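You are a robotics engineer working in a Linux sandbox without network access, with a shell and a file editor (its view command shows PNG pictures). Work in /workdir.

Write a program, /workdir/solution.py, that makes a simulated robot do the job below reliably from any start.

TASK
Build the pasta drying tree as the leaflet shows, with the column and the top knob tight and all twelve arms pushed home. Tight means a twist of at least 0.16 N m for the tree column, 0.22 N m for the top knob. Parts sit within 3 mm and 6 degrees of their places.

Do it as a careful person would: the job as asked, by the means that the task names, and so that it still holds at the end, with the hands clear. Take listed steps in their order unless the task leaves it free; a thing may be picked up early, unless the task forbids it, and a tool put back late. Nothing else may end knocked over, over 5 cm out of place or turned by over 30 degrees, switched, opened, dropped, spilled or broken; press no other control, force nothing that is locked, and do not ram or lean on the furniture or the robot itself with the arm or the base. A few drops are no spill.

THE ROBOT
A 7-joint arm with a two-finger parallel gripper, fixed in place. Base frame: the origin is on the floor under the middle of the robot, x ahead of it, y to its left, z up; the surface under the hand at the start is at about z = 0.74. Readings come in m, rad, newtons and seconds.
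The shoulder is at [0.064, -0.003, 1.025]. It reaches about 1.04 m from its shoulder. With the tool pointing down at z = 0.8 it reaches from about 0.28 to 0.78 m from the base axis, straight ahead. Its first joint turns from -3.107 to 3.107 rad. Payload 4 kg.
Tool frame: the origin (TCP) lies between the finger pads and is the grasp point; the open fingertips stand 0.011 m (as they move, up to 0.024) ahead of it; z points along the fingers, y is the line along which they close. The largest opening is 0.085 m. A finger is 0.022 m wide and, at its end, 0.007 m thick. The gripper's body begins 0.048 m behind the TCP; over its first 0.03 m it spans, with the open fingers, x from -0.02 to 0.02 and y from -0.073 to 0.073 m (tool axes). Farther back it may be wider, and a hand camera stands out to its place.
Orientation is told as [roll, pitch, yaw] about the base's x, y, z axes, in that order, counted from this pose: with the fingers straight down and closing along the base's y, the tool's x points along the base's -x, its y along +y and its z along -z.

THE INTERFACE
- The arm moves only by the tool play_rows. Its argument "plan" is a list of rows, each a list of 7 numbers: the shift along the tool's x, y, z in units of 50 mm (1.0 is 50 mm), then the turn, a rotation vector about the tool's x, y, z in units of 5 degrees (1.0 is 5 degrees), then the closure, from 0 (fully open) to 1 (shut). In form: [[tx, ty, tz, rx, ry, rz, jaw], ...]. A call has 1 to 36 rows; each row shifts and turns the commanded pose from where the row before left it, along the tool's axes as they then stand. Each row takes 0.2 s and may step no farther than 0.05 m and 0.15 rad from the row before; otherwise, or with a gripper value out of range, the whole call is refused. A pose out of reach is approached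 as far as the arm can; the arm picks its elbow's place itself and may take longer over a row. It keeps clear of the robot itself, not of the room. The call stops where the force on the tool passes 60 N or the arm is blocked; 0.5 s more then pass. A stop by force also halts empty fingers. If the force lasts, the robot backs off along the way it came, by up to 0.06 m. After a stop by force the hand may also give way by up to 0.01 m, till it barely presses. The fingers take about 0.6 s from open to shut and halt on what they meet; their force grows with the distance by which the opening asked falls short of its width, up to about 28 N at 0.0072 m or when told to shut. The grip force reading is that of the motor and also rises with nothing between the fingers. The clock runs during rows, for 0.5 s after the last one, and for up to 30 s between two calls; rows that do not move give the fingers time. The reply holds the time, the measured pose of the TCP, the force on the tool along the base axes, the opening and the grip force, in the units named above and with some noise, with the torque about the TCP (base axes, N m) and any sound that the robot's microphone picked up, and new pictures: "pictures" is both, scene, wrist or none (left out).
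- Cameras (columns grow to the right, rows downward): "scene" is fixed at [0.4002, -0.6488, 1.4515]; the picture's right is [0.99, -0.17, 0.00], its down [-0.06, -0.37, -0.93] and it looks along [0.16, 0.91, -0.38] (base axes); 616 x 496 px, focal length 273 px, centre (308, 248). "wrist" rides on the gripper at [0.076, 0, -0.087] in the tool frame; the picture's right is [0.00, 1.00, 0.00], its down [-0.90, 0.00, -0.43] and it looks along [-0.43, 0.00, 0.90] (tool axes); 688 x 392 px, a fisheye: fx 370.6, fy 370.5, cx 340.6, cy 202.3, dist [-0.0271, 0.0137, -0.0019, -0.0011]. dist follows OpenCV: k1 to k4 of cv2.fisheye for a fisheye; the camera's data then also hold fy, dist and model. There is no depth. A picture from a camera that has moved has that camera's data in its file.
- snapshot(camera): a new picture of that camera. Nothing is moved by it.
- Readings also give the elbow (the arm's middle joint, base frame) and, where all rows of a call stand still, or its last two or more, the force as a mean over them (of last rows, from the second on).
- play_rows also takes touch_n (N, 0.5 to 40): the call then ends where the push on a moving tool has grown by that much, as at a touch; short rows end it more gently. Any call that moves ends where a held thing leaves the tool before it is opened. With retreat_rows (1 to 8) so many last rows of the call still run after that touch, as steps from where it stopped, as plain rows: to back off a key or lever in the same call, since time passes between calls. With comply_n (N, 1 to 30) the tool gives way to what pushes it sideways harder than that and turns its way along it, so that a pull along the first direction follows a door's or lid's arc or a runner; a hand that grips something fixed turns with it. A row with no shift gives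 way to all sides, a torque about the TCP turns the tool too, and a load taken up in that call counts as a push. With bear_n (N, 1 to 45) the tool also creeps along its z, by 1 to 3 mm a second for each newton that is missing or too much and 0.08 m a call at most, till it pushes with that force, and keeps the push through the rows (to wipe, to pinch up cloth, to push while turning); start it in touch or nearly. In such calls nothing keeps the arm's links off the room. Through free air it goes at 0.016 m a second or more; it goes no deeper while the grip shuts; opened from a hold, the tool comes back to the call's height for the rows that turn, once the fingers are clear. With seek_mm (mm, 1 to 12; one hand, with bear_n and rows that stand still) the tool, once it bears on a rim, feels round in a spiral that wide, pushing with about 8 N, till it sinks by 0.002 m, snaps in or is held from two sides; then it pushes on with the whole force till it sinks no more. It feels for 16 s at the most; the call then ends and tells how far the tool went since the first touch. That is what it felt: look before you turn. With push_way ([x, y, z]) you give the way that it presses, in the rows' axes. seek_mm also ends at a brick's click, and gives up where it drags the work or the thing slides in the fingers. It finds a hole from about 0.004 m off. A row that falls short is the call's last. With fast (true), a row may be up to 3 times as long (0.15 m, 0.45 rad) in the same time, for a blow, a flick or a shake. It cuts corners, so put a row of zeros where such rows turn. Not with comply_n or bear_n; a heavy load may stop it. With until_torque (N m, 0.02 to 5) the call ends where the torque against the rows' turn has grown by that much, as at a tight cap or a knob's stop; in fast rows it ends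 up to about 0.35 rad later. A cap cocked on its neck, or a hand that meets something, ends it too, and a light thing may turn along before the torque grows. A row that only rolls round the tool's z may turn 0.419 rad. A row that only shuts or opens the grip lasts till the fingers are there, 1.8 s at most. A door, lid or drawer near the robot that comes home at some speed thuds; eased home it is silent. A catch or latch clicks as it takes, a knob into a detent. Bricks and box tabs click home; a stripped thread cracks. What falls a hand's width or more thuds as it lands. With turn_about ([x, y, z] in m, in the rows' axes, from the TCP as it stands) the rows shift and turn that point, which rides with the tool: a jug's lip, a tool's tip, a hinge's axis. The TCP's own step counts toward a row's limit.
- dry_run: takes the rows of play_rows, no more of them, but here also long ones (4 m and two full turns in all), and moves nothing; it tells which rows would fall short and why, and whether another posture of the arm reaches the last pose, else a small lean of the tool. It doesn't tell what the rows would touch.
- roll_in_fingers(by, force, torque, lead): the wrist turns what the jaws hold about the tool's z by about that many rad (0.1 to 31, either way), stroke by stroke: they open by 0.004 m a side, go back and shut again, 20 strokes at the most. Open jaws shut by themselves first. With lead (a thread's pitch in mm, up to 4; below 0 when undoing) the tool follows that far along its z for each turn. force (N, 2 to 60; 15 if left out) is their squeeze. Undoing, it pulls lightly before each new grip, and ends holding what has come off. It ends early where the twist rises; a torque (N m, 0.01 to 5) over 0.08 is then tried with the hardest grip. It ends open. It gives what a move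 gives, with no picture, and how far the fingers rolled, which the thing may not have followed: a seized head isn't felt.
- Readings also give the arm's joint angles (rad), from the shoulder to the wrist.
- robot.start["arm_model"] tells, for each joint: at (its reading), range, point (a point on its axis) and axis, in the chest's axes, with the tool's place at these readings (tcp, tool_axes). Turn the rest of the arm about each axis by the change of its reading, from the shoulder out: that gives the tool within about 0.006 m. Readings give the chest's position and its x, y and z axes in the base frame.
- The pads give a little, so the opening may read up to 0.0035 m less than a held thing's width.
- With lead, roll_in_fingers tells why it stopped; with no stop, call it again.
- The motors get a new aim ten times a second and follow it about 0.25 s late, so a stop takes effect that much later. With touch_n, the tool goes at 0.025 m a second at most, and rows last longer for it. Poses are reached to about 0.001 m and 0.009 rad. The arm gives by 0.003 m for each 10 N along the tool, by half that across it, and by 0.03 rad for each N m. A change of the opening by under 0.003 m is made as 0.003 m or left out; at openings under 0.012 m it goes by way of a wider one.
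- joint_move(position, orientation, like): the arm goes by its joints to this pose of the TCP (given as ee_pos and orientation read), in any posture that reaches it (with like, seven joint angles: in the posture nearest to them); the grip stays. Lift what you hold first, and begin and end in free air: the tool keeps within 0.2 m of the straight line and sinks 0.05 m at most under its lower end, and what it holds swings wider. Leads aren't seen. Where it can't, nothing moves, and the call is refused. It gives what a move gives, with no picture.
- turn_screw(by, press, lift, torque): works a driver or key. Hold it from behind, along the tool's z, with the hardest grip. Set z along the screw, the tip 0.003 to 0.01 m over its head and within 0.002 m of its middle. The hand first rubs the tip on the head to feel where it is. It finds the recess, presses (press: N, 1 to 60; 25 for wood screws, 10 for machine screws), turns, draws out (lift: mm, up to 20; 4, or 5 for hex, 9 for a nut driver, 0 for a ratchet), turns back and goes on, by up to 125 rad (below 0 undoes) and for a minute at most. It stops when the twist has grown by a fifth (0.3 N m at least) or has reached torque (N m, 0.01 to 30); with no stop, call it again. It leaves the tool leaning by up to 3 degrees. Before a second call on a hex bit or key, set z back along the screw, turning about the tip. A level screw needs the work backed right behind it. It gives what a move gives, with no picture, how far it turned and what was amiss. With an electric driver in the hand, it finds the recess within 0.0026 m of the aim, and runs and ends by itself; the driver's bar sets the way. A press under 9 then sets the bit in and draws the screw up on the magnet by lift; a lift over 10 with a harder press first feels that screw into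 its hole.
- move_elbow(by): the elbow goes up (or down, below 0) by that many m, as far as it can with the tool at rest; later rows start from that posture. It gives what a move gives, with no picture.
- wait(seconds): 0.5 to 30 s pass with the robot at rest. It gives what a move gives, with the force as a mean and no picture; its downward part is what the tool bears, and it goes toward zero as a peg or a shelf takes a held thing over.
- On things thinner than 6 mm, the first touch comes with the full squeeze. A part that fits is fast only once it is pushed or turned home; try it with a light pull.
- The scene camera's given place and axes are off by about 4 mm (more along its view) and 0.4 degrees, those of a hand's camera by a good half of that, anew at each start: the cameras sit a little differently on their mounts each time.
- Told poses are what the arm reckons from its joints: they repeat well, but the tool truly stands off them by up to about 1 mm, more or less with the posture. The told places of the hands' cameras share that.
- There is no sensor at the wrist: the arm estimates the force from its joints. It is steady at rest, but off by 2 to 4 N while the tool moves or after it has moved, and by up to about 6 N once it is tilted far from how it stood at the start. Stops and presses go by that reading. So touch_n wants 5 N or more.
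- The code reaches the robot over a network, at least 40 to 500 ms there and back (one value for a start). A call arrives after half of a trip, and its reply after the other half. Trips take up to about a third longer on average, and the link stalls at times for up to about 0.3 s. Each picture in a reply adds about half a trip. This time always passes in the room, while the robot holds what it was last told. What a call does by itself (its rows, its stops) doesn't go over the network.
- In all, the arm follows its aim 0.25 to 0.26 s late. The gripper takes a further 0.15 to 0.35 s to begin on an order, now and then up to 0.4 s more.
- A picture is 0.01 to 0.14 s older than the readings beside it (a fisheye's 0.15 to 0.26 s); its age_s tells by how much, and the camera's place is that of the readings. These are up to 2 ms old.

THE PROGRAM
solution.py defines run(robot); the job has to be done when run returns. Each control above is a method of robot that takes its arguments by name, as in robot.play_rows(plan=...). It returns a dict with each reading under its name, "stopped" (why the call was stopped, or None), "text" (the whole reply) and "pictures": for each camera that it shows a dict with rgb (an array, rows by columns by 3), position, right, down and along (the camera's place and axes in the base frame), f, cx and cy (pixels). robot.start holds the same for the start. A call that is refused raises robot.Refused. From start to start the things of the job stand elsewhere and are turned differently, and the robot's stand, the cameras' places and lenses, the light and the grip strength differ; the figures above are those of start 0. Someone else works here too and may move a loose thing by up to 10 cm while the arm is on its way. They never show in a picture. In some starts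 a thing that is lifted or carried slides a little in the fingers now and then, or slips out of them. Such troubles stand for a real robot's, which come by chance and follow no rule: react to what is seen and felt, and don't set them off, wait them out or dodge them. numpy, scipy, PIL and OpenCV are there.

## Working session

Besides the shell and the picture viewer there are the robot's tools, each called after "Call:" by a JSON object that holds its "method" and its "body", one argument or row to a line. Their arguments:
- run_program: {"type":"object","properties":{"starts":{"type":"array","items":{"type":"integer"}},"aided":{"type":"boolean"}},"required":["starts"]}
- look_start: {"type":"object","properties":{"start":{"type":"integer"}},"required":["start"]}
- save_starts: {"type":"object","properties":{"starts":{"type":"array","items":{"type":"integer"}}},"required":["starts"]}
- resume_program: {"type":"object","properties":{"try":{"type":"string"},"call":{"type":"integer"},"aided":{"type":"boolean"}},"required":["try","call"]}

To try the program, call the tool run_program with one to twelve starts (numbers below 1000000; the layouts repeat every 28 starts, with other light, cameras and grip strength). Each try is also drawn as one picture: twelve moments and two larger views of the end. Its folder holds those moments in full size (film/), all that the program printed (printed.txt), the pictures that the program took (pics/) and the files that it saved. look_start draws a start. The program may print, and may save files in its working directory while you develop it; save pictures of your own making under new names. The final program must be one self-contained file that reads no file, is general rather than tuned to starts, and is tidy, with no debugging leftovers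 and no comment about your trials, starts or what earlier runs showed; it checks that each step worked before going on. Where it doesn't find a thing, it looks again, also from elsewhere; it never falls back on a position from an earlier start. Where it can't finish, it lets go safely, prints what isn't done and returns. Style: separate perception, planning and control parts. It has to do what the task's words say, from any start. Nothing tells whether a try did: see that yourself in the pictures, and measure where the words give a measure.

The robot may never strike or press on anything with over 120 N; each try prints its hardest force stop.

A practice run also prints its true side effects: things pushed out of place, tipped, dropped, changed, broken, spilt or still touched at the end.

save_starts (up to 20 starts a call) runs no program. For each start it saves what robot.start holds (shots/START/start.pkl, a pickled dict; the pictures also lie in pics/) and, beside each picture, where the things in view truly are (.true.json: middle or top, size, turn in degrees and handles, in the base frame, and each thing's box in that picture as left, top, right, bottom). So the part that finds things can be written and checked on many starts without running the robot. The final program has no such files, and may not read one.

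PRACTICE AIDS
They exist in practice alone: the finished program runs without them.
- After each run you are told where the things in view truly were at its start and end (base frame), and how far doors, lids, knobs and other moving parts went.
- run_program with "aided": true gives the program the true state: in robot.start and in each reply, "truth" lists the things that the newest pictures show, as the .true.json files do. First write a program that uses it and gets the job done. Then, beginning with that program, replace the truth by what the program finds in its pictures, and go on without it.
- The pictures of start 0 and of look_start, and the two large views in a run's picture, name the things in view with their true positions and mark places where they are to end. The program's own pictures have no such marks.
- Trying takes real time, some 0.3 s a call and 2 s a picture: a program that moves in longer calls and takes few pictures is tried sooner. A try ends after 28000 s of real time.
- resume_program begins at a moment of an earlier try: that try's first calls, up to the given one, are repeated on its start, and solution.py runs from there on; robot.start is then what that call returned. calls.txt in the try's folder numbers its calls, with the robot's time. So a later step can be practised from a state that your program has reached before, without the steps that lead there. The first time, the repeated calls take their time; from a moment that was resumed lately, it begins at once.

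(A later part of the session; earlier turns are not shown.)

```bash
cd /workdir && cat src/50_grasps.py src/60_control.py
```

```text
# ======================================================================================
# Planning: grasps
# ======================================================================================

def grasp(kind, lean, out, level, camera_high=False):
    """The tool's pose in a part's frame, with the wrist leaning from the part's z towards its x.

    The middle of the fingertips stands at x = out and z = level.
    """
    axes = tool_axes(0.0, lean) @ about(2, np.pi * camera_high)
    return holding(fingertip_reach(kind.grip_width) * UP, (out, 0, level), axes)


@functools.cache
def grasp_choices(kind):
    """A stack of grasps for this kind of part, and how much each is disliked."""
    choices = []
    if kind is ARM:
        for tilt, level, bite, high in itertools.product(
                np.arange(-0.6, 0.61, 0.15), (0.08, 0.095, 0.11, 0.125, 0.145), (0.002, 0.004, 0.009), (True, False)):
            out = PAD_WIDTH / 2 * abs(np.sin(tilt)) - bite
            cost = 0.5 * abs(tilt) + 4 * abs(level - 0.1) + 0.3 * (not high) + 0.3 * (bite < 0.003) + 0.05 * (bite < 0.005)
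            choices.append((grasp(kind, np.pi / 2 + tilt, out, level, high), cost))
    elif kind is COLUMN:
        for lean, level in itertools.product((0.7, 0.85, 1.05, 1.3), (0.055, 0.07)):
            choices.append((grasp(kind, lean, -0.009, level), 0.3 * abs(lean - 0.85) + 3 * abs(level - 0.07)))
    elif kind is KNOB:
        for lean, high in itertools.product((0.0, 0.25, 0.5, 0.8), (False, True)):
            level = KNOB_CENTRE - 0.012 * np.cos(lean) + 0.003 * np.sin(lean)
            choices.append((grasp(kind, lean, -0.008 * np.sin(lean), level, high), lean + 0.05 * high))
    else:
        for lean, depth, high in itertools.product((0.0, 0.35, 0.65, 0.8, 0.95), (0.009, 0.004), (False, True)):
            level = 0.004 + PAD_WIDTH / 2 * np.sin(lean)
            cost = 0.5 * abs(lean - 0.8) + 0.1 * (depth < 0.005) + 0.3 * high
            choices.append((grasp(kind, lean, -depth * np.sin(lean), level, high), cost))
    grasps, body = stack([pose for pose, _ in choices]), body_spheres(kind.grip_width)
    free = clearance(carried(grasps, body), body[:, 3], [Part(kind, upright(np.zeros(3)))]) > 0.002
    return grasps[free], np.array([cost for _, cost in choices])[free]


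def open_width(kind):
    """The opening with which the fingers come up to a part."""
    return kind.grip_width + (0.014 if kind is ARM else 0.022)


def turned_frames(pose, rolls):
    """The pose turned about its z: all round if it stands, else by the rolls from x up."""
    if abs(pose.axis[2]) > 0.7:
        return pose @ spin(np.radians(np.arange(0, 360, 15)))
    return Pose(pose.p, axes_along(pose.axis)) @ spin(np.pi + np.array(rolls))


@dataclass
class Target:
    """A place for a part: its pose there, and the straight way in as the shift back out."""
    pose: Pose
    way_out: np.ndarray
    keyed: bool = False     # only quarter turns about its z are alike


@dataclass
class Pick:
    part: Part
    frame: Pose             # the part's pose, turned or reversed so that the grasp applies
    grasp: Pose
    score: float

    @property
    def tool(self):
        return self.frame @ self.grasp

    def following(self, part):
        """The same pick for a better estimate of the part."""
        return replace(self, part=part, frame=part.pose @ self.part.pose.inverse() @ self.frame)


@dataclass
class Held:
    """A part in the hand, with the tool's pose in its frame."""
    kind: Kind
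    grasp: Pose

    def part(self, tool):
        return Part(self.kind, tool @ self.grasp.inverse())

    def spheres(self):
        return self.part(upright(np.zeros(3))).spheres()


class GraspPlanner:
    """Rates tool poses: an ease of 1 is comfortable, one of 0 or less is not possible."""

    BACK_OFF, LIFT, RETREAT = 0.08, 0.06, 0.05
    PICK_ROLLS = (0, -0.1, 0.1, -0.2, 0.2, -0.4, 0.4)
    PLACE_ROLLS = (0, -0.25, 0.25, -0.5, 0.5, -0.8, 0.8)

    def __init__(self, kinematics, scene):
        self.kin, self.scene = kinematics, scene

    def ease(self, stations, without=()):
        """The least ease over the stations, which are pairs of a stack of poses and an opening."""
        shape = stations[0][0].p.shape[:-1]
        flat = [Pose(poses.p.reshape(-1, 3), np.broadcast_to(poses.R, shape + (3, 3)).reshape(-1, 3, 3))
                for poses, _ in stations]
        postures = [self.kin.inverse(poses) for poses in flat]
        ease = np.minimum(1, np.min([self.kin.margin(q) for q in postures], 0) / 0.25)
        ease[np.ptp([q[:, 5] for q in postures], axis=0) > np.pi] = -1
        grounds, uprights = self.scene.grounds(), self.scene.uprights(*without)
        for poses, q, (_, opening) in zip(flat, postures, stations):
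            alive = np.flatnonzero(ease > 0)
            if len(alive):
                fingers = finger_spheres(opening)
                pts = carried(poses[alive], fingers)
                ease[alive] = np.min([
                    ease[alive],
                    (clearance(pts, fingers[:, 3], grounds) - 0.0008) / 0.001,
                    (clearance(pts, fingers[:, 3], uprights) - 0.001) / 0.005,
                    (self.kin.gaps(q[alive], body_spheres(opening), grounds + uprights) - 0.003) / 0.012], 0)
        return ease.reshape(shape)

    def pick_ease(self, part, poses):
        wide, shut = open_width(part.kind), part.kind.grip_width
        return self.ease([(poses, shut), (poses, wide), (poses.advanced(-0.03), wide),
                          (poses.advanced(-self.BACK_OFF), wide), (poses.shifted(self.LIFT * UP), shut)], [part])

    def place_ease(self, kind, target, poses):
        wide, shut = open_width(kind), kind.grip_width
        ease = self.ease([(poses, wide), (poses.shifted(target.way_out), shut),
                          (poses.shifted(target.way_out / 2), shut), (poses.advanced(-self.RETREAT), wide)])
        spheres = Part(kind, target.pose.shifted(target.way_out)).spheres()
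        room = clearance(spheres[None, :, :3], spheres[:, 3], self.scene.fixtures())[0]
        return np.minimum(ease, (room - 0.003) / 0.02)

    def placing_table(self, kind, targets):
        """For each grasp the ease of the best target; a keyed part may turn out to have any yaw."""
        grasps, best = grasp_choices(kind)[0], []
        for target in targets:
            ease = self.place_ease(kind, target, turned_frames(target.pose, self.PLACE_ROLLS)[None] @ grasps[:, None])
            best.append(ease.reshape(len(ease), 4, -1).max(1).min(1) if target.keyed else ease.max(1))
        return np.max(best, 0)

    def best_pick(self, part, placing, posture):
        """The best pick of the part, given the ease of placing it with each grasp; or None."""
        grasps, costs = grasp_choices(part.kind)
        useful = np.flatnonzero(placing > 0)
        ends = [part.pose] + ([part.reversed()] if part.kind.reversible and not part.standing else [])
        best = None
        for end in ends if len(useful) else ():
            frames = turned_frames(end, self.PICK_ROLLS)
            poses = frames[None] @ grasps[useful][:, None]
            ease, later, roll = self.pick_ease(part, poses), placing[useful, None], self.kin.inverse(poses)[..., 5]
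            score = np.minimum(ease, later) + 0.3 * (ease + later) - costs[useful, None] - 0.01 * np.abs(roll - posture[5])
            score -= 0.0 if part.standing else 0.5 * np.abs(self.PICK_ROLLS)
            score[ease <= 0] = -np.inf
            g, f = np.unravel_index(np.argmax(score), score.shape)
            if ease[g, f] > 0 and (best is None or score[g, f] > best.score):
                best = Pick(part, frames[f], grasps[useful[g]], float(score[g, f]))
        return best

    def next_pick(self, kind, placing, posture):
        """The pick to do next: an easy one of a part that was seen well; the tree's surroundings first."""
        def merit(pick):
            from_tree = level_distance(pick.part.middle, self.scene.base.middle)
            return min(pick.score, 1.2) + 2 * min(pick.part.support, 0.6) - 3 * min(from_tree, 0.36)

        picks = [self.best_pick(part, placing, posture) for part in self.scene.of_kind(kind) if not self.covered(part)]
        return max(filter(None, picks), key=merit, default=None)

    def covered(self, part):
        """Whether another loose part lies across this one."""
        spheres = part.spheres()
        others = [other for other in self.scene.loose if other is not part and other.middle[2] > part.middle[2]]
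        return clearance(spheres[None, :, :3] + 0.012 * UP, spheres[:, 3], others)[0] < -0.003

    def placings(self, held, targets, posture):
        """Pairs of a target and the pose in which the held part can be brought there, best first."""
        options = []
        for target in targets:
            quarters = target.pose @ spin(np.arange(4) * np.pi / 2)
            frames = quarters if target.keyed else turned_frames(target.pose, self.PLACE_ROLLS)
            poses = frames @ held.grasp
            ease = self.place_ease(held.kind, target, poses)
            score = ease - 0.02 * np.abs(self.kin.inverse(poses)[:, 5] - posture[5]) - 0.6 * (1 + poses.axis[:, 2])
            options += [(score[i], target, frames[i]) for i in np.flatnonzero(ease > 0)]
        return [option[1:] for option in sorted(options, key=lambda option: -option[0])]

    def free_places(self, kind, near):
        """Targets on the bare table for putting a part aside, the nearest to a point first."""
        table, half = self.scene.table, ARM.length / 2 if kind is ARM else kind.radius
        grid = np.meshgrid(*(np.arange(0.06 - h, h - 0.05, 0.03) for h in table.half[:2]), [0.012])
        spots = table.pose.world(np.stack(grid, -1).reshape(-1, 3))
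        spots = spots[np.abs(self.kin.range_of(spots) - 0.5) < 0.2]
        turns = np.arange(8) * np.pi / 4 if kind is ARM else [0.0]
        obstacles, options = self.scene.uprights() + self.scene.racks + [Wall(table.pose.world(-table.half * (1, 0, 0)), table.pose.R[:, 0])], []
        for turn in turns:
            way = heading(turn) * (kind is ARM)
            room = clearance(spots[:, None] + np.outer(np.linspace(-half, half, 7), way), kind.radius, obstacles)
            for spot, gap in zip(spots[room > 0.02], room[room > 0.02]):
                pose = Pose(at_height(spot - half * way, TABLE_Z + ARM.radius), axes_along(way)) if kind is ARM \
                    else upright(at_height(spot, TABLE_Z))
                options.append((level_distance(spot, near) - 8 * gap, Target(pose, self.LIFT * UP)))
        return [target for _, target in sorted(options, key=lambda option: option[0])[:60:3]]

    def best_viewpoints(self, poses, costs, opening, load=None):
        """Those of the poses that have room, best first."""
        q = self.kin.inverse(poses)
        spheres = hand_spheres(opening) if load is None else np.vstack([hand_spheres(opening), load])
        ease = np.minimum(self.kin.margin(q) / 0.15, (self.kin.gaps(q, spheres, self.scene.obstacles()) - 0.012) / 0.02)
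        return [poses[i] for i in np.argsort(costs - np.minimum(ease, 1)) if ease[i] > 0]

    def first_hub_yaw(self):
        """The yaw of the bottom hub at which the hardest of the twelve arms is easiest to fit."""
        def ease(yaw):
            tables = [self.placing_table(ARM, [target]) for level in range(3)
                      for target in hole_targets(hub_seat(self.scene, level, yaw + level * HUB_STAGGER))]
            return min(np.maximum(table, 0).mean() for table in tables)

        return max(self.kin.bearing_of(self.scene.base.middle) + np.radians(np.arange(0, 90, 15)), key=ease)


def stack_height(level):
    return TABLE_Z + BASE_HEIGHT + SHOULDER_HEIGHT + level * (HUB.length + SPACER.length)


def hub_seat(scene, level, yaw):
    return upright(scene.on_axis(stack_height(level)), yaw)


def hole_target(hub_pose, quarter):
    """The place of an arm in one of the holes of a hub."""
    way = heading(bearing(hub_pose.R[:, 0]) + quarter * np.pi / 2)
    return Target(Pose(hub_pose.advanced(HUB.length / 2).p + HOLE_BOTTOM * way, axes_along(way)), 0.03 * way)


def hole_targets(hub_pose):
    return [hole_target(hub_pose, quarter) for quarter in range(4)]


def aimed_at(point, side, lean, distance, down=0.35, across=0.0):
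    """The tool pose that has the point so far from the hand camera, at these angles off the tool's z."""
    ray = about(1, -down) @ about(0, -across) @ UP
    return holding(CAMERA_PLACE + distance * ray, point, tool_axes(side, lean))


def search_offsets(first, second, step, rings):
    """Shifts in the plane of two directions, from the middle outwards."""
    cells = itertools.product(range(-rings, rings + 1), repeat=2)
    cells = sorted(cells, key=lambda cell: (np.hypot(cell[0], 1.1 * cell[1]), cell))
    return [step * (a * first + b * second) for a, b in cells if np.hypot(a, b) <= rings + 0.3]


# ======================================================================================
# Control: rows for the arm and the fingers
# ======================================================================================

class Arm:
    """Turns poses and paths into rows and keeps the latest readings."""

    SHIFT_UNIT, TURN_UNIT, MAX_ROWS = 0.05, np.radians(5), 36

    def __init__(self, robot):
        self.robot = robot
        self.kin = Kinematics(robot.start)
        self.planner = PathPlanner(self.kin)
        self.closure = 0.0
        self.read(robot.start)
        self.aim = self.pose

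    def read(self, reply):
        self.reply = reply
        self.pose = Pose(np.array(reply["ee_pos"]),
                         Rotation.from_euler("xyz", reply["orientation"]).as_matrix() @ TOOL_DOWN)
        self.opening = reply["width"]
        self.force = np.array(reply["force"])
        return reply

    def posture(self):
        """The elbow-up posture for the present pose, on the winding that the wrist really has."""
        q = self.kin.inverse(self.pose)
        roll = self.reply["joint angles"][6]
        q[5] = roll + wrap(q[5] - roll)
        return q

    def play(self, poses, **options):
        """Steps the commanded pose through the poses; returns why it stopped early, or None."""
        for first in range(0, len(poses), self.MAX_ROWS):
            rows = []
            for pose in poses[first:first + self.MAX_ROWS]:
                shift = self.aim.local(pose.p) / self.SHIFT_UNIT
                turn = turn_vector(self.aim.R.T @ pose.R) / self.TURN_UNIT
                rows.append([float(v) for v in (*shift, *turn, self.closure)])
                self.aim = pose
            reply = self.read(self.robot.play_rows(plan=rows, **options))
            shift, turn = self.aim.gap(self.pose)
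            if reply["stopped"] or shift > 0.015 or turn > 0.05:
                self.aim = self.pose
                return reply["stopped"] or FELL_SHORT
        return None

    def line(self, start, goal, step=0.04, turn=0.13):
        """Poses along the straight line, at most one step apart."""
        shift, angle = start.gap(goal)
        count = int(max(1, np.ceil(shift / step), np.ceil(angle / turn)))
        return [start.towards(goal, (i + 1) / count) for i in range(count)]

    def push(self, goal, step=0.003, **options):
        """Goes straight towards a goal at which something may be in the way."""
        return self.play(self.line(self.aim, goal, step) + [goal], **options)

    def move(self, goal, step=0.02):
        """Goes straight to a goal through free air."""
        if stop := self.play(self.line(self.aim, goal, step) + [goal]):
            raise Trouble(f"a straight move was stopped: {stop}")
        self.aim = self.aim.towards(self.pose, 0.6)

    def travel(self, goal, obstacles, load=None, opening=None):
        """Goes to the goal round the obstacles; load is spheres for a held thing."""
        spheres = hand_spheres(max(self.opening, opening or 0.0))
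        if load is not None:
            spheres = np.vstack([spheres, load])
        q_goal = self.kin.inverse(goal)
        if self.kin.margin(q_goal) < -0.06:
            raise NoWay("a pose is out of reach")
        if opening is not None:
            self.closure = self.closure_for(opening)
        for _ in range(3):
            self.keep_elbow_up()
            legs = self.planner.plan(self.posture(), q_goal, spheres, obstacles)
            if legs is None:
                raise NoWay("there is no clear path to a pose")
            stop = self.play(self.paced(legs, goal))
            if stop not in (None, FELL_SHORT):
                raise Trouble(f"the arm was stopped on its way: {stop}")
            self.aim = self.aim.towards(self.pose, 0.6)
            if self.pose.gap(goal)[0] < 0.008 and stop is None:
                return
        raise NoWay("the arm fell short of a pose")

    def paced(self, legs, goal):
        """Row poses along dense legs, with a rest at each corner."""
        poses = []
        for leg in legs:
            shifts = np.linalg.norm(np.diff(leg.p, axis=0), axis=1) / 0.04
            turns = np.linalg.norm(turn_vector(leg.R[1:] @ np.swapaxes(leg.R[:-1], 1, 2)), axis=1) / 0.13
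            effort = np.r_[0, np.cumsum(np.maximum(shifts, turns))]
            for mark in np.linspace(0, effort[-1], int(np.ceil(effort[-1])) + 1)[1:]:
                index = np.interp(mark, effort, np.arange(len(effort)))
                low = min(int(index), len(effort) - 2)
                pose = leg[low].towards(leg[low + 1], index - low)
                poses += self.line(poses[-1] if poses else self.aim, pose, 0.049, 0.148)
            poses += poses[-1:]
        return poses[:-1] + self.line(poses[-1] if poses else self.aim, goal) + [goal]

    def keep_elbow_up(self, slack=0.09):
        """Paths are planned for the elbow at its highest, but it drifts aside as the arm moves."""
        if np.linalg.norm(self.kin.forward(self.posture())[0] - self.reply["elbow"]) > slack:
            self.read(self.robot.move_elbow(by=0.3))
            self.aim = self.aim.towards(self.pose, 0.6)

    @staticmethod
    def closure_for(opening):
        return float(np.clip(1 - opening / MAX_OPENING, 0, 1))

    def grip(self, opening):
        self.closure = self.closure_for(opening)
        self.play([self.aim])
        return self.opening

    def roll(self, angle, pitch):
        """Rolls the held thing clockwise in the fingers; they end a little open."""
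        reply = self.read(self.robot.roll_in_fingers(by=angle, force=20, torque=0.1, lead=1000 * pitch))
        self.aim, self.closure = self.pose, self.closure_for(self.opening)
        return reply

    def picture(self):
        """A picture of the hand camera, taken once the arm is at rest."""
        self.play([self.aim], pictures="wrist")
        return self.reply["pictures"]["wrist"]
```

```bash
cd /workdir && cat src/70_looking.py src/80_hands.py
```

```text
# ======================================================================================
# Control: looking
# ======================================================================================

class Eyes:
    """Takes the hand camera to where it is needed and keeps the scene up to date."""

    SWEEP_STEP, SWEEP_HEIGHT, SAFE_HEIGHT = np.radians(17), 1.175, 1.04
    SWEEPS = ((0.52, 0.0, 0.0), (0.44, 0.5, 0.35), (0.56, 0.25, -0.3), (0.38, 0.75, 0.0))

    def __init__(self, arm):
        self.arm, self.kin, self.camera = arm, arm.kin, HandCamera()
        self.scene = self.planner = None
        self.bearings, self.sweeps = [], itertools.cycle(self.SWEEPS)

    def look(self):
        picture = self.arm.picture()
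        if self.camera.table_tint is None:
            self.camera.learn_tint([picture])
        return View(self.camera, picture, self.arm.opening)

    def look_from(self, poses, costs, held=None, opening=None):
        """A view from the best of the poses that can be reached."""
        load = held and held.spheres()
        for pose in self.planner.best_viewpoints(stack(poses), np.array(costs), opening or self.arm.opening, load)[:4]:
            try:
                self.arm.travel(pose, self.scene.obstacles(), load, opening)
            except NoWay:
                continue
            return self.look()
        raise NoWay("there is no room to look from")

    def look_at(self, point, side, lean, distance, held=None, across=(0.0,)):
        """A view of the point, as nearly as there is room from this side, with this lean and from so far."""
        options = list(itertools.product(np.radians(np.arange(-180, 180, 15)), (0, -0.2, 0.2, -0.45), (0, 0.05, 0.11), across))
        poses = [aimed_at(point, side + a, lean + b, distance + c, across=d) for a, b, c, d in options]
        return self.look_from(poses, [abs(a) + 1.5 * abs(b) + 4 * c for a, b, c, _ in options], held)

    def look_down_on(self, point, turn, distance):
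        """A view from straight above, with the camera on this side as seen from the robot."""
        options = list(itertools.product(np.radians(np.arange(-150, 151, 15)), (0.3, 0.15, 0.45), (0, 0.05, 0.12, 0.2)))
        poses = [aimed_at(point, self.kin.bearing_of(point) + a, -b, distance + c, b) for a, b, c in options]
        return self.look_from(poses, [abs(a - turn) + abs(b - 0.3) + 8 * c for a, b, c in options], opening=MAX_OPENING)

    def station(self, at, distance, twist, height):
        return holding(CAMERA_PLACE, at_height(self.kin.shoulder + distance * heading(at), height),
                       tool_axes(at - np.pi / 2 + twist))

    def first_sweep(self):
        """Views along an arc over the table: to the left, then to the right, as far as the table goes."""
        arm, views = self.arm, []
        arm.move(Pose(at_height(arm.pose.p, max(arm.pose.p[2], self.SAFE_HEIGHT + 0.06)), arm.pose.R))
        first, (distance, _, twist) = self.kin.bearing_of(arm.pose.p), next(self.sweeps)
        for steps, ahead in ((range(8), (0.45, 2.0)), (range(-1, -8, -1), (-1.0, 0.08))):
            for at in first + self.SWEEP_STEP * np.array(steps):
                arm.travel(self.station(at, distance, twist, self.SWEEP_HEIGHT), [Wall(self.SAFE_HEIGHT * UP, UP)])
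                views.append(self.look())
                self.bearings.append(at)
                seen = wrap(self.kin.bearing_of(table_points(views[-1:], self.kin.shoulder)) - at)
                if np.sum((seen > ahead[0]) & (seen < ahead[1])) < 200:
                    break
        self.camera.learn_tint([view.picture for view in views])
        return [View(self.camera, view.picture, MAX_OPENING) for view in views]

    def sweep(self):
        """Views along the arc again, each time from somewhere else."""
        distance, phase, twist = next(self.sweeps)
        height = max([self.SWEEP_HEIGHT] + [part.reversed().p[2] + 0.14 for part in self.scene.mounted])
        bearings, views = np.sort(self.bearings) + (phase - 0.5) * self.SWEEP_STEP, []
        for at in bearings[::1 if self.kin.bearing_of(self.arm.pose.p) < bearings.mean() else -1]:
            with contextlib.suppress(NoWay):
                poses = [self.station(at, distance - less, twist, height) for less in (0, 0.06)]
                views.append(self.look_from(poses, (0, 0.5), opening=MAX_OPENING))
        if not views:
            raise Trouble("there is no way to look over the table")
        return views

    def survey(self):
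        """Finds the table and all that is on it, and the camera's mounting error."""
        views, shoulder = self.first_sweep(), self.kin.shoulder
        table = find_table(views, shoulder)
        leaflet = find_leaflet(views, table)
        self.scene = Scene(shoulder, table, leaflet, [])
        self.planner = GraspPlanner(self.kin, self.scene)
        self.scene.racks = find_racks([view.without(self.scene.screens()) for view in views], table)
        finder = Finder(views, self.scene)
        self.calibrate(finder.standing(BASE)[:1] + finder.standing(HUB)[:3], views)
        self.take_stock(views)
        while not self.scene.of_kind(COLUMN) and len(views) < 3 * len(self.bearings):
            views += self.sweep()
            self.take_stock(views)
        if not self.scene.of_kind(COLUMN):
            raise Trouble("the column was not found")
        close = [self.look_down_on(self.scene.base.middle, turn, distance)
                 for turn, distance in ((-2.2, 0.33), (-1.6, 0.22), (0.0, 0.22), (1.6, 0.22), (2.2, 0.33))]
        self.calibrate([self.scene.base] + self.scene.of_kind(HUB) + self.scene.of_kind(SPACER), views + close)
        self.take_stock(views)

    def calibrate(self, parts, views):
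        fit = OutlineFit(parts, [sliding(0.01)] * len(parts), views, calibrate=True)
        fit.run(0.012)
        fit.run(0.004)

    def take_stock(self, views):
        """Finds the racks, the base and the parts that are still loose."""
        scene = self.scene
        scene.racks = find_racks([view.without(scene.screens()) for view in views], scene.table) or scene.racks
        finder = Finder(views, scene)
        if scene.mounted:
            self.follow_tree(views)
        elif bases := finder.standing(BASE):
            scene.base = bases[0]
        else:
            raise Trouble("the base was not found")
        scene.loose = []
        for kind, count in KIT.items():
            if left := count - len(scene.built(kind)):
                scene.loose += (finder.arms() if kind is ARM else finder.standing(kind))[:left]

    def follow_tree(self, views):
        """Finds the base under the tree, wherever it stands now."""
        bases = Finder(views, replace(self.scene, mounted=[])).standing(BASE, 0.35)
        if bases and level_distance(bases[0].middle, self.scene.base.middle) > 0.004:
            self.scene.move_tree(bases[0].middle - self.scene.base.middle)

    def refit(self, part, views):
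        """A better estimate of a loose part, which takes its place in the scene."""
        views = [view.without([thing for thing in self.scene.mounted if thing.middle[2] > part.middle[2]]) for view in views]
        ways = sliding(0.005) if part.standing else floating(part, (0.005, 0.005, 0.003), 0.04)
        better = fitted(part, ways, views, 0.007)
        trace("refit", part.kind.name, better.support, (better.middle - part.middle) * 1e3, better.middle)
        if better.support < (0.4 if part.kind is ARM else 0.55):
            raise Trouble(f"the {part.kind.name} is no longer where it was seen")
        self.scene.loose[self.scene.loose.index(part)] = better
        return better

    def locate_base(self):
        """Measures the bare base from above."""
        scene = self.scene
        view = self.look_down_on(scene.base.middle, wrap(self.arm.posture()[5]), 0.22)
        base = fitted(scene.base, sliding(0.005), [view.without(scene.of_kind(COLUMN))], 0.006)
        trace("base", base.support, (base.middle - scene.base.middle) * 1e3)
        if base.support < 0.6:
            raise Trouble("the base is no longer where it was seen")
        scene.base = base

    def locate_tree(self, views, deviation=0.002, hidden=()):
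        """Measures where the tree's axis stands, by the outline of the column and what is stacked on it."""
        scene = self.scene
        tree = stacked(scene.built(COLUMN, HUB, SPACER))
        found = fitted(tree, sliding(deviation), [view.without([*scene.built(ARM), *hidden]) for view in views], 0.006)
        trace("tree", found.support, (found.pose.p - tree.pose.p) * 1e3, found.pose.p)
        if found.support < 0.5:
            raise Trouble("the tree is no longer where it was seen")
        scene.move_tree(found.pose.p - tree.pose.p)

    def locate_rod(self, view, held):
        """Measures where the rod's top stands, from a view over the held part."""
        scene = self.scene
        rod = Part(ROD, upright(scene.on_axis(stack_height(0))))
        view = view.without([held.part(self.arm.pose)] + scene.built(HUB, SPACER))
        found = fitted(rod, sliding(0.001), [view], 0.004)
        trace("rod", found.support, (found.pose.p - rod.pose.p) * 1e3)
        if found.support > 0.5:
            scene.move_tree(found.pose.p - rod.pose.p)
        return found.support > 0.5

    def measure_yaw(self, hub, views):
        """Turns the hub in the scene to where its holes are seen; returns whether they were."""
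        turn, contrast = hole_yaw(hub, views)
        trace("yaw", np.degrees(turn), contrast, np.degrees(bearing(hub.pose.R[:, 0]) + turn) % 90)
        if contrast > 0.2:
            hub.pose = hub.pose @ spin(turn)
        return contrast > 0.2

    def check_held(self, held, view):
        """The held part as the view shows it; it may have slid or tipped between the pads."""
        tool = self.arm.pose
        expected = held.part(tool)
        across, along, forward = tool.R.T[[1, 0, 2]]
        lever = expected.middle - tool.p
        ways = np.c_[freedom([0.002 * along, 0.002 * forward]), 0.05 * np.r_[np.cross(across, lever), across]]
        found = fitted(expected, ways, [view], 0.006)
        shift = max(np.linalg.norm(found.pose.p - expected.pose.p), np.linalg.norm(found.reversed().p - expected.reversed().p))
        trace("held", held.kind.name, support(expected, [view]), found.support, tool.R.T @ (found.pose.p - expected.pose.p) * 1e3,
              np.degrees(turn_vector(found.pose.R @ expected.pose.R.T) @ across))
        return held


# ======================================================================================
# Control: handling the parts
# ======================================================================================

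class Hands:
    """Picks parts up, fits them and lets them go."""

    def __init__(self, arm, eyes):
        self.arm, self.eyes, self.scene, self.planner = arm, eyes, eyes.scene, eyes.planner
        self.held = None

    def go(self, pose, opening=None):
        self.arm.travel(pose, self.scene.obstacles(), self.held and self.held.spheres(), opening)
        if self.held:
            self.feel_grip()

    def feel_grip(self):
        kind = self.held.kind
        if abs(self.arm.opening - kind.grip_width + 0.001) > 0.004:
            self.held = None
            raise Trouble(f"the fingers are {self.arm.opening * 1000:.0f} mm apart and do not hold the {kind.name}")

    def fetch(self, kind, targets):
        """Picks up a part of this kind with a grasp that suits one of the targets."""
        placing = self.planner.placing_table(kind, targets)
        pick = self.planner.next_pick(kind, placing, self.arm.posture())
        if pick is None:
            raise Trouble(f"no {kind.name} is found where it can be picked up")
        self.pick_up(self.examined(pick))

    def examined(self, pick):
        """Goes to the start of the pick and corrects it by close views of the part."""
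        kind, views = pick.part.kind, []
        start = pick.tool.advanced(-self.planner.BACK_OFF)
        if not pick.part.standing:
            options = list(itertools.product((-0.09, 0.09, -0.06, 0.06), (0.02, 0.07, 0.14)))
            poses = [start.shifted(aside * start.R[:, 1] + rise * UP) for aside, rise in options]
            costs = [3 * (rise - abs(aside)) for aside, rise in options]
            views.append(self.eyes.look_from(poses, costs, opening=open_width(kind)))
        self.go(start, open_width(kind))
        views.append(self.eyes.look())
        pick = pick.following(self.eyes.refit(pick.part, views))
        if self.planner.pick_ease(pick.part, stack([pick.tool]))[0] < -0.5:
            raise Trouble(f"there is no room for the fingers at the {kind.name}")
        if kind is HUB and not self.eyes.measure_yaw(pick.part, views):
            raise Trouble("the holes of the hub are not seen")
        return pick

    def pick_up(self, pick):
        arm, part = self.arm, pick.part
        self.approach(pick.tool)
        error = pick.tool.inverse() @ arm.pose
        grasp = pick.grasp @ Pose(error.p * (1, 0, 1), about(1, turn_vector(error.R)[1]))
        arm.grip(0)
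        self.held = Held(part.kind, part.pose.inverse() @ pick.frame @ grasp if part.kind is HUB else grasp)
        self.feel_grip()
        self.scene.loose.remove(part)
        arm.move(arm.aim.shifted(self.planner.LIFT * UP), step=0.012)
        self.feel_grip()

    def approach(self, pose):
        """Brings the open fingers round a part, the last stretch ready to stop at a touch."""
        self.arm.move(pose.advanced(-0.035))
        if self.arm.push(pose, step=0.005, touch_n=9) and self.arm.pose.gap(pose)[0] > 0.003:
            self.arm.move(pose.advanced(-0.05))
            raise Trouble("the fingers met something on their way to a part")

    def let_go(self, kind):
        """Opens the fingers and draws them back."""
        self.held = None
        self.arm.grip(open_width(kind))
        self.arm.move(self.arm.aim.advanced(-self.planner.RETREAT), step=0.012)

    def bring(self, targets):
        """Carries the held part to the way in of a target; returns the target and the part's pose there."""
        for target, frame in self.planner.placings(self.held, targets, self.arm.posture())[:6]:
            with contextlib.suppress(NoWay):
                self.go((frame @ self.held.grasp).shifted(target.way_out))
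                return target, frame
        raise Trouble(f"the {self.held.kind.name} cannot be brought to its place as it is held")

    def foot(self):
        return self.held.part(self.arm.pose).pose.p

    def put_aside(self):
        """Sets the held part down on a free spot of the table."""
        arm, held = self.arm, self.held
        _, frame = self.bring(self.planner.free_places(held.kind, arm.pose.p))
        arm.move((frame @ held.grasp).shifted(0.012 * UP), step=0.012)
        arm.push((frame @ held.grasp).shifted(0.0005 * UP), step=0.002, touch_n=6)
        self.let_go(held.kind)
        self.scene.loose.append(Part(held.kind, frame, 1.0))

    def find_post(self, frame, top, depth):
        """Lowers the held part until the post with this top is in its bore; returns its tool pose at the frame."""
        arm, grasp = self.arm, self.held.grasp
        along = unit(np.cross(UP, arm.pose.R[:, 1]))
        for offset in search_offsets(along, np.cross(UP, along), 0.0018, 2):
            seated = (frame @ grasp).shifted(offset)
            above = seated.shifted((top + 0.004 - frame.p[2]) * UP)
            arm.move(above)
            arm.push(above.shifted(-(0.004 + depth) * UP), step=0.002, touch_n=6)
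            self.feel_grip()
            trace("peck", offset * 1e3, (self.foot()[2] - top) * 1e3, arm.force)
            if self.foot()[2] < top - 0.0045:
                return seated
            arm.move(above)
        raise Trouble(f"the {self.held.kind.name} does not go on its post")

    def on_rod(self, target, depth):
        """Starts the held part on the rod; returns its pose at the target and the tool's pose for that."""
        _, frame = self.bring([target])
        view = self.eyes.look()
        self.held = self.eyes.check_held(self.held, view)
        self.eyes.locate_rod(view, self.held)
        frame = Pose(self.scene.on_axis(frame.p[2]), frame.R)
        return frame, self.find_post(frame, stack_height(0) + ROD.length, depth)

    def slide_on(self, target):
        """Puts the held hub or spacer over the rod and lowers it onto the stack."""
        kind = self.held.kind
        frame, seated = self.on_rod(target, 0.012)
        for _ in range(3):
            if not self.arm.push(seated.shifted(0.002 * UP), step=0.005, touch_n=9):
                break
        trace("slid", (self.foot() - frame.p) * 1e3, self.arm.force)
        self.let_go(kind)
        self.scene.mounted.append(Part(kind, frame))

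    def turning_grip(self, part, grasp, turn):
        """The best frame from which the fingers can take a mounted part and turn it by this angle."""
        frames = turned_frames(part.pose, ())
        stations = [((frames @ spin(share * turn) @ grasp).advanced(back), open_width(part.kind))
                    for share in (0, 0.5, 1) for back in (0, -self.planner.RETREAT)]
        ease = self.planner.ease(stations, [part])
        roll = self.arm.kin.inverse(frames @ grasp)[:, 5]
        best = np.argmax(ease - 0.03 * np.abs(roll - self.arm.posture()[5]))
        if ease[best] <= 0:
            raise Trouble(f"there is no room to turn the {part.kind.name}")
        return frames[best]

    def turn_hub(self, hub, turn):
        """Turns a hub that sits on the rod."""
        hold = grasp(HUB, 0.8, -0.005, 0.013)
        frame = self.turning_grip(hub, hold, turn)
        self.go((frame @ hold).advanced(-self.planner.RETREAT), open_width(HUB))
        self.approach(frame @ hold)
        self.arm.grip(0)
        self.arm.play([frame @ spin(angle) @ hold for angle in np.linspace(0, turn, int(abs(turn) / 0.06) + 2)[1:]])
        self.let_go(HUB)
        hub.pose = hub.pose @ spin(turn)

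    def run_down(self, most):
        """Rolls what the upright fingers hold down its thread, until the twist rises or by most."""
        arm, rolled = self.arm, 0.0
        while rolled < most:
            arm.keep_elbow_up(0.05)
            reply = arm.roll(min(max(most - rolled, 1.0), 12.0), THREAD_PITCH)
            trace("rolled", reply["text"].split("chest axes")[1].split("\n")[1:], arm.pose.p)
            rolled += max(reply["fingers rolled"], 1.0)
            if reply["stopped"]:
                return

    def tighten(self, part, hold, torque, stroke, strokes):
        """Turns a part slowly, grip after grip, until twice in a row a short turn meets the torque."""
        arm, firm = self.arm, 0
        frame = self.turning_grip(part, hold, -stroke)
        self.go((frame @ hold).advanced(-self.planner.RETREAT), open_width(part.kind))
        self.approach(frame @ hold)
        for _ in range(strokes):
            if abs(arm.grip(0) - part.kind.grip_width + 0.001) > 0.004:
                break
            stop = arm.play([frame @ spin(-angle) @ hold for angle in np.arange(0.04, stroke, 0.04)], until_torque=torque + 0.08)
            turned = -turn_vector(arm.pose.R @ (frame @ hold).R.T)[2]
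            trace("tighten", turned, stop, arm.reply["ft_torque"], arm.force)
            firm = firm + 1 if stop and stop != FELL_SHORT and turned < 0.35 else 0
            if firm == 2:
                self.let_go(part.kind)
                return
            arm.grip(open_width(part.kind))
            arm.play([frame @ spin(-angle) @ hold for angle in np.linspace(turned, 0, int(abs(turned) / 0.1) + 2)[1:]])
        self.let_go(part.kind)
        raise Trouble(f"the {part.kind.name} does not get tight")

    def plug_in(self, frame):
        """Feels for the hole with the tip of the held arm and pushes the arm to the bottom of it."""
        arm, way = self.arm, frame.axis
        for offset in search_offsets(np.cross(UP, way), UP, 0.002, 2):
            home = (frame @ self.held.grasp).shifted(offset)
            outside = home.shifted((HUB.radius + 0.004 - HOLE_BOTTOM) * way)
            arm.move(outside, step=0.008)
            lag = self.press(home, way, HUB.radius - 0.006 - HOLE_BOTTOM)
            trace("probe", offset * 1e3, lag * 1e3, arm.force)
            if lag < 0.0018:
                break
            arm.move(outside, step=0.008)
        else:
            raise Trouble("the arm does not find its hole")
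        self.press(home, way, 0.003, step=0.004)
        for depth in (-0.004, -0.006, -0.008, -0.011):
            lag = self.press(home, way, depth)
            trace("home", depth * 1e3, lag * 1e3, arm.force)
            if lag > 0.002:
                break
        arm.push(home.shifted((depth + lag - 0.001) * way))
        self.let_go(ARM)

    def press(self, home, way, distance, step=0.002):
        """Aims so far before home along the way; returns how far the tool stays behind its aim."""
        goal = home.shifted(distance * way)
        self.arm.push(goal, step)
        return float((self.arm.pose.p - goal.p) @ way)
```

```bash
cd /workdir && cat src/90_job.py exp/trace.py exp/common.py tmp/dbg.py tmp/mont.py
```

```text
# ======================================================================================
# The job
# ======================================================================================

class Job:
    """The steps of the leaflet. Each can be begun again after trouble."""

    ATTEMPTS, YAW_TOLERANCE = 6, np.radians(2)

    def __init__(self, arm, eyes):
        self.arm, self.eyes, self.scene, self.hands = arm, eyes, eyes.scene, Hands(arm, eyes)

    def steps(self):
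        yield "setting the column on its stud", self.set_column
        yield "screwing the column down", self.spin_column
        yield "tightening the column", self.tighten_column
        for level, name in enumerate(("bottom", "middle", "top")):
            yield f"fitting the {name} hub", functools.partial(self.fit_hub, level)
            yield f"fitting the {name} spacer", functools.partial(self.fit_spacer, level)
        yield "staggering the hubs", self.stagger_hubs
        yield "screwing the knob on", self.screw_knob
        yield "tightening the knob", self.tighten_knob
        for level, name in enumerate(("bottom", "middle", "top")):
            for count in range(4):
                yield f"fitting arm {count + 1} of the {name} hub", functools.partial(self.fit_arm, level, count)

    def work(self):
        """Does the steps in their order; returns the names of those that are not done."""
        steps = list(self.steps())
        for index, (name, step) in enumerate(steps):
            trace("STEP", name)
            if not self.persist(name, step):
                return [name for name, _ in steps[index:]]
        return []

    def persist(self, name, step):
        for attempt in range(self.ATTEMPTS):
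            try:
                if attempt:
                    self.recover()
                step()
                return True
            except Trouble as trouble:
                print(f"Trouble while {name}: {trouble}.")
                trace("TROUBLE", trouble)
        return False

    def recover(self):
        if self.hands.held:
            self.hands.put_aside()
        self.eyes.take_stock(self.eyes.sweep())

    def set_column(self):
        hands, top = self.hands, TABLE_Z + BASE_HEIGHT
        self.eyes.locate_base()
        target = Target(upright(self.scene.on_axis(top)), 0.04 * UP)
        hands.fetch(COLUMN, [target])
        _, frame = hands.bring([target])
        hands.held = self.eyes.check_held(hands.held, self.eyes.look())
        hands.find_post(frame, top + STUD_HEIGHT, FREE_DROP)
        hands.let_go(COLUMN)
        self.scene.mounted.append(Part(COLUMN, frame.shifted((STUD_HEIGHT - FREE_DROP) * UP)))

    def spin_column(self):
        hands, column = self.hands, self.scene.mounted[0]
        hold = grasp(ROD, 0.0, 0.0, COLUMN.length - 0.035)
        start = hands.turning_grip(column, hold, -1.5) @ hold
        hands.go(start.advanced(-0.06), 0.04)
        hands.approach(start)
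        hands.run_down(32)
        hands.let_go(ROD)
        column.pose = upright(self.scene.on_axis(TABLE_Z + BASE_HEIGHT))

    def tighten_column(self):
        column = self.scene.mounted[0]
        self.hands.tighten(column, grasp(COLUMN, 0.85, -0.009, 0.07), COLUMN_TORQUE + 0.06, 0.9, 20)
        self.look_at_tree(column.pose.advanced(0.09).p)

    def look_at_tree(self, point):
        """Measures the tree from two sides; returns the views."""
        side = bearing(self.arm.pose.R[:, 0])
        turn = -1.2 * np.sign(self.arm.posture()[5])
        views = [self.eyes.look_at(point, side + offset, 0.6, 0.2) for offset in (0, turn)]
        self.eyes.locate_tree(views, 0.004)
        return views

    def rod_target(self, z, yaw=None):
        return Target(upright(self.scene.on_axis(z), yaw or 0.0), (stack_height(0) + ROD.length + 0.025 - z) * UP, yaw is not None)

    def fit_hub(self, level):
        hubs = self.scene.built(HUB)
        if len(hubs) == level:
            yaw = bearing(hubs[-1].pose.R[:, 0]) + HUB_STAGGER if hubs else self.eyes.planner.first_hub_yaw()
            target = self.rod_target(stack_height(level), yaw)
            self.hands.fetch(HUB, [target])
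            self.hands.slide_on(target)
        view = self.eyes.look()
        self.eyes.locate_tree([view], 0.001)
        self.eyes.measure_yaw(self.scene.built(HUB)[-1], [view])

    def fit_spacer(self, level):
        if len(self.scene.built(SPACER)) == level:
            target = self.rod_target(stack_height(level) + HUB.length)
            self.hands.fetch(SPACER, [target])
            self.hands.slide_on(target)
        self.eyes.locate_tree([self.eyes.look()], 0.001)

    def stagger_hubs(self):
        """Turns the hubs until each stands 30 degrees on from the one below."""
        hubs = self.scene.built(HUB)
        for _ in range(5):
            views = self.look_at_tree(hubs[1].middle)
            if not all([self.eyes.measure_yaw(hub, views) for hub in hubs]):
                raise Trouble("the holes of a hub are not seen")
            yaws = np.array([bearing(hub.pose.R[:, 0]) for hub in hubs])
            errors = wrap(yaws - yaws[0] - HUB_STAGGER * np.arange(3), np.pi / 2)
            errors -= np.median(errors)
            wrong = np.flatnonzero(np.abs(errors) > self.YAW_TOLERANCE)
            if not len(wrong):
                return
            self.hands.turn_hub(hubs[wrong[0]], -errors[wrong[0]])
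        raise Trouble("the hubs do not stay staggered")

    def screw_knob(self):
        hands = self.hands
        target = self.rod_target(stack_height(3))
        hands.fetch(KNOB, [target])
        frame, _ = hands.on_rod(target, FREE_DROP)
        hands.held = None
        self.scene.mounted.append(Part(KNOB, frame))
        hands.run_down(50)
        hands.let_go(KNOB)

    def tighten_knob(self):
        self.hands.tighten(self.scene.built(KNOB)[0], grasp(KNOB, 0.0, 0.0, KNOB_CENTRE - 0.012), KNOB_TORQUE, 1.4, 20)
        views = self.look_at_tree(self.scene.built(HUB)[1].middle)
        for hub in self.scene.built(HUB):
            self.eyes.measure_yaw(hub, views)

    def free_holes(self, hub):
        arms = self.scene.built(ARM)
        return [hole for hole in hole_targets(hub.pose) if all(arm.distance(hole.pose.advanced(0.03).p) > 0.01 for arm in arms)]

    def fit_arm(self, level, count):
        hands, eyes, hub = self.hands, self.eyes, self.scene.built(HUB)[level]
        hands.fetch(ARM, self.free_holes(hub))
        options = eyes.planner.placings(hands.held, self.free_holes(hub), self.arm.posture())
        if not options:
            raise Trouble("the arm cannot be brought to a hole as it is held")
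        way = options[0][0].pose.axis
        view = eyes.look_at(hub.middle, bearing(way), 0.5, 0.22, hands.held, (-0.35, 0.35))
        hands.feel_grip()
        hands.held = eyes.check_held(hands.held, view)
        eyes.locate_tree([view], 0.0015, [hands.held.part(self.arm.pose)])
        eyes.measure_yaw(hub, [view.without([hands.held.part(self.arm.pose)])])
        _, frame = hands.bring([max(self.free_holes(hub), key=lambda hole: hole.pose.axis @ way)])
        hands.plug_in(frame)
        mouth = frame.advanced(HUB.radius - HOLE_BOTTOM).p
        arm = Part(ARM, frame.turned(mouth, ARM_DROOP * np.cross(UP, frame.axis)))
        self.scene.mounted.append(arm)
        found = fitted(arm, freedom([0.003 * frame.axis], [0.02 * UP]), [eyes.look()], 0.005)
        trace("fitted arm", found.support, arm.pose.local(found.reversed().p) * 1e3)


def run(robot):
    arm = Arm(robot)
    eyes = Eyes(arm)
    eyes.survey()
    left = Job(arm, eyes).work()
    print("Not done: " + "; ".join(left) + "." if left else "The tree is built.")


import os, pickle
np.set_printoptions(precision=4, suppress=True, linewidth=250)
_S = dict(robot=None, calls=0, time=0, truth=None, pic=0)
def trace(*a):
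    def f(v):
        if isinstance(v, (float, np.floating)): return f"{v:.2f}"
        if isinstance(v, np.ndarray): return str(np.round(v, 4 if np.abs(v).max() < 1.3 and a[0] in ('refit', 'tree', 'rolled') else 1))
        return str(v)[:200]
    with open('trace.txt', 'a') as o: o.write(f"[{_S['calls']} {_S['time']:.0f}s] " + ' '.join(map(f, a)) + '\n')
class _Spy:
    def __init__(s, r): s.r = r; s.start = r.start; s.Refused = r.Refused
    def __getattr__(s, n):
        def call(**k):
            r = getattr(s.r, n)(**k); _S['calls'] += 1; _S['time'] = r['time']
            odd = [l for l in r['text'].split('\n') if l.split(':')[0] not in ('time','ee_pos','orientation','force','ft_torque','width','grip_force','joint angles','elbow','chest position','chest axes','truth','mean force','joints allow a turn about the tool\'s z of') and not l.startswith('picture') and l.strip() and n != 'roll_in_fingers']
            if odd: trace('   !', ' | '.join(odd))
            if r.get('truth'): _S['truth'] = r['truth']
            with open('calls.pkl', 'ab') as o:
                pickle.dump(dict(n=n, i=_S['calls'], k={a: b for a, b in k.items() if a != 'plan'}, rows=len(k.get('plan', ())), r={a: b for a, b in r.items() if a != 'pictures'}, pic={a: b for a, b in r['pictures']['wrist'].items() if a != 'rgb'} if r.get('pictures') else None), o)
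            return r
        return call
_run = run
def run(robot):
    _run(_Spy(robot))


import pickle
np.set_printoptions(precision=4, suppress=True, linewidth=200)
def say(arm, label=''):
    r=arm.reply
    print(f"{label} t={r['time']:.1f} p={np.round(arm.pose.p,4)} F={r['force']} T={r['ft_torque']} w={r['width']} g={r['grip_force']} q={np.round(r['joint angles'],2)} stop={r['stopped']}", ' | '.join(l for l in r['text'].split('\n') if l.split(':')[0] not in ('time','ee_pos','orientation','force','ft_torque','width','grip_force','joint angles','elbow','chest position','chest axes','stopped','truth','mean force','joints allow a turn about the tool\'s z of') and not l.startswith('picture'))[:300])
def snap(arm):
    return arm.robot.snapshot(camera='wrist')
def truths(r,name=None):
    for t in r['truth']:
        if name is None or name in t['name']: print('   ',t['name'],t['centre'],t['yaw'],t['tilt'])
def near(r,p,d=0.13):
    print('    '+' ; '.join(f"{t['name'].split()[-1]} {t['centre']} y{t['yaw']:.0f} t{t['tilt']}" for t in r['truth'] if level_distance(t['centre'],p)<d))
def heard(arm): return [l for l in arm.reply['text'].split('\n') if 'sound' in l or 'heard' in l]
import sys; sys.path.insert(0,'/workdir/tmp')
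import data, geo
from mont import mont
from lib import *
import lib
np.set_printoptions(precision=4,suppress=True,linewidth=200)
def canvas(v,k=2): return cv2.resize(v.picture['rgb'][...,::-1],None,fx=k,fy=k,interpolation=cv2.INTER_CUBIC)
def dots(im,v,pts,col,k=2,r=1):
    for u in v.project(np.reshape(pts,(-1,3))): cv2.circle(im,(int((u[0]+.5)*k*16-8),int((u[1]+.5)*k*16-8)),r*16//2,col,-1,cv2.LINE_AA,4)
def draw(im,v,part,k=2,edges=True):
    e=find_edges(part,v,0)
    if e is None: return
    dots(im,v,e.points,(0,0,255),k,2)
    if edges: dots(im,v,(e.points+(e.offset*e.pixel_size)[:,None]*e.outward)[e.strength>.5],(0,255,0),k,2)
def crop(im,v,p,w,h,k=2):
    u=(v.project(np.reshape(p,(1,3)))[0]*k).astype(int); im=cv2.copyMakeBorder(im,h,h,w,w,0)
    return im[max(0,u[1]+h//2):u[1]+h//2+h,max(0,u[0]+w//2):u[0]+w//2+w].copy()
def svs(s):
    d,th=data.survey(s); cam=HandCamera(); cam.learn_tint([l['pic'] for l in d['log']])
    return [View(cam,l['pic'],0.085) for l in d['log']],th,d
import pickle
KINDS={k.name:k for k in (BASE,COLUMN,HUB,SPACER,KNOB,ARM)}
def scene(s):
    sc,parts=pickle.load(open(f'/workdir/tmp/scene{s}.pkl','rb'))
    for p in parts: p.kind=KINDS[p.kind.name]
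    sc.base=[p for p in parts if p.kind is BASE][0]
    sc.loose=[p for p in parts if p.kind is not BASE and (p.kind is not SPACER or p.support>0.6)]
    return sc,Kinematics(data.survey(s)[0]['start'])
def tree(sc):
    ax=sc.base.pose.p
    sc.mounted=[Part(COLUMN,upright(at_height(ax,TABLE_Z+BASE_HEIGHT)))]
    for l in range(3):
        sc.mounted+=[Part(HUB,upright(at_height(ax,hub_foot(l)))),Part(SPACER,upright(at_height(ax,hub_foot(l)+HUB.length)))]
    sc.mounted+=[Part(KNOB,upright(at_height(ax,hub_foot(3))))]
    sc.loose=sc.of_kind(ARM)
import glob
def cal(s):
    d=pickle.load(open(sorted(glob.glob(f'/workdir/runs/0[34][90]_start{s}/survey.pkl'))[-1],'rb'))
    cam=HandCamera(); cam.learn_tint([l['pic'] for l in d['log'] if l['tag']=='sweep'])
    things=[]
    for l in d['log']+[d['start']]:
        for t in l['truth']:
            if not any(np.linalg.norm(np.subtract(t['centre'],u['centre']))<0.004 for u in things): things.append(t)
    vs=[View(cam,l['pic'],l['opening']) for l in d['log']]
    for v,l in zip(vs,d['log']): v.tag=l['tag']
    return cam,vs,things,d
import sys,cv2,glob,numpy as np
def mont(files,cols,out,scale=1.0):
    ims=[cv2.imread(f) if isinstance(f,str) else f for f in files]
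    for f,i in zip(files,ims):
        if isinstance(f,str): cv2.putText(i,f.split('/')[-1][:-4],(4,16),0,0.55,(0,255,255),2)
    h=max(i.shape[0] for i in ims); w=max(i.shape[1] for i in ims)
    ims=[cv2.copyMakeBorder(i,0,h-i.shape[0],0,w-i.shape[1],0) for i in ims]
    while len(ims)%cols: ims.append(ims[0]*0)
    m=np.vstack([np.hstack(ims[k:k+cols]) for k in range(0,len(ims),cols)])
    cv2.imwrite(out,cv2.resize(m,None,fx=scale,fy=scale,interpolation=cv2.INTER_AREA))
if __name__=='__main__':
    d=sorted(glob.glob(f'/workdir/runs/{sys.argv[1]}*'))[0]
    f=sorted(glob.glob(d+'/pics/*_wrist.png'))
    sl=eval('np.s_['+sys.argv[2]+']') if len(sys.argv)>2 else np.s_[1:]
    f=list(np.array(f)[sl]); print(len(f))
    mont([str(x) for x in f],int(sys.argv[3]) if len(sys.argv)>3 else 3,'/workdir/tmp/a.png',float(sys.argv[4]) if len(sys.argv)>4 else 0.75)
```

Call:
{"method": "run_program", "body": {
  "starts": [0],
  "aided": true
}}

```text
start 0: the program ran to its end; ended at 1016 s after 285 calls; force stops 0; side effects: sk arm5 is still touched; picture: runs/040_start0/film.png
truly, at the start (base frame, m): marble base middle [0.437, 0.291, 0.759], turned -39.0 degrees; arm hub middle [0.112, 0.498, 0.754], turned 165.0 degrees; tree spacer middle [0.328, 0.202, 0.75], turned -157.0 degrees; drying arm middle [0.196, 0.773, 0.746], turned 34.0 degrees; drying arm middle [0.04, 0.619, 0.746], turned 134.0 degrees; drying arm middle [0.247, 0.595, 0.762], turned 52.0 degrees; drying arm middle [0.364, 0.478, 0.746], turned -126.0 degrees; arm hub middle [0.081, 0.689, 0.754], turned 69.0 degrees; tree spacer middle [0.805, -0.027, 0.75], turned 43.0 degrees; drying arm middle [0.435, 0.631, 0.746], turned 144.0 degrees; drying arm middle [0.349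, 0.516, 0.762], turned 52.0 degrees; drying arm middle [0.59, 0.312, 0.746], turned -111.0 degrees; drying arm middle [0.792, 0.03, 0.746], turned 48.0 degrees; arm hub middle [0.243, 0.311, 0.754], turned -175.0 degrees; tree spacer middle [0.596, -0.042, 0.75], turned 105.0 degrees; drying arm middle [0.698, 0.174, 0.762], turned 46.0 degrees
truly, at the end (base frame, m): marble base middle [0.437, 0.291, 0.759], turned -39.0 degrees; arm hub middle [0.438, 0.291, 0.946], turned 145.0 degrees; tree spacer middle [0.438, 0.291, 0.922], turned -147.0 degrees; drying arm middle [0.196, 0.773, 0.746], turned 34.0 degrees; drying arm middle [0.04, 0.619, 0.746], turned 134.0 degrees; drying arm middle [0.247, 0.595, 0.762], turned 52.0 degrees; drying arm middle [0.364, 0.478, 0.746], turned -126.0 degrees; arm hub middle [0.438, 0.292, 0.994], turned -7.0 degrees; tree spacer middle [0.438, 0.291, 1.018], turned 74.0 degrees; drying arm middle [0.435, 0.631, 0.746], turned 144.0 degrees; drying arm middle [0.45, 0.214, 0.989], turned -9.0 degrees; drying arm middle [0.469, 0.208, 0.894], turned -69.0 degrees; drying arm middle [0.792, 0.03, 0.746], turned 48.0 degrees; arm hub middle [0.437, 0.292, 0.898], turned -68.0 degrees; tree spacer middle [0.437, 0.291, 0.97], turned 149.0 degrees; drying arm middle [0.698, 0.174, 0.762], turned 46.0 degrees
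Trouble while fitting the middle hub: the holes of the hub are not seen.
Trouble while staggering the hubs: there is no room to turn the hub.
Trouble while staggering the hubs: there is no room to turn the hub.
Trouble while fitting arm 2 of the bottom hub: the arm cannot be brought to its place as it is held.
Trouble while fitting arm 2 of the bottom hub: the arm cannot be brought to its place as it is held.
Trouble while fitting arm 2 of the bottom hub: the arm cannot be brought to its place as it is held.
Trouble while fitting arm 2 of the bottom hub: the arm cannot be brought to its place as it is held.
Trouble while fitting arm 2 of the bottom hub: the arm cannot be brought to its place as it is held.
Trouble while fitting arm 2 of the bottom hub: the arm cannot be brought to its place as it is held.
Not done: fitting arm 2 of the bottom hub; fitting arm 3 of the bottom hub; fitting arm 4 of the bottom hub; fitting arm 1 of the middle hub; fitting arm 2 of the middle hub; fitting arm 3 of the middle hub; fitting arm 4 of the middle hub; fitting arm 1 of the top hub; fitting arm 2 of the top hub; fitting arm 3 of the top hub; fitting arm 4 of the top hub.
```

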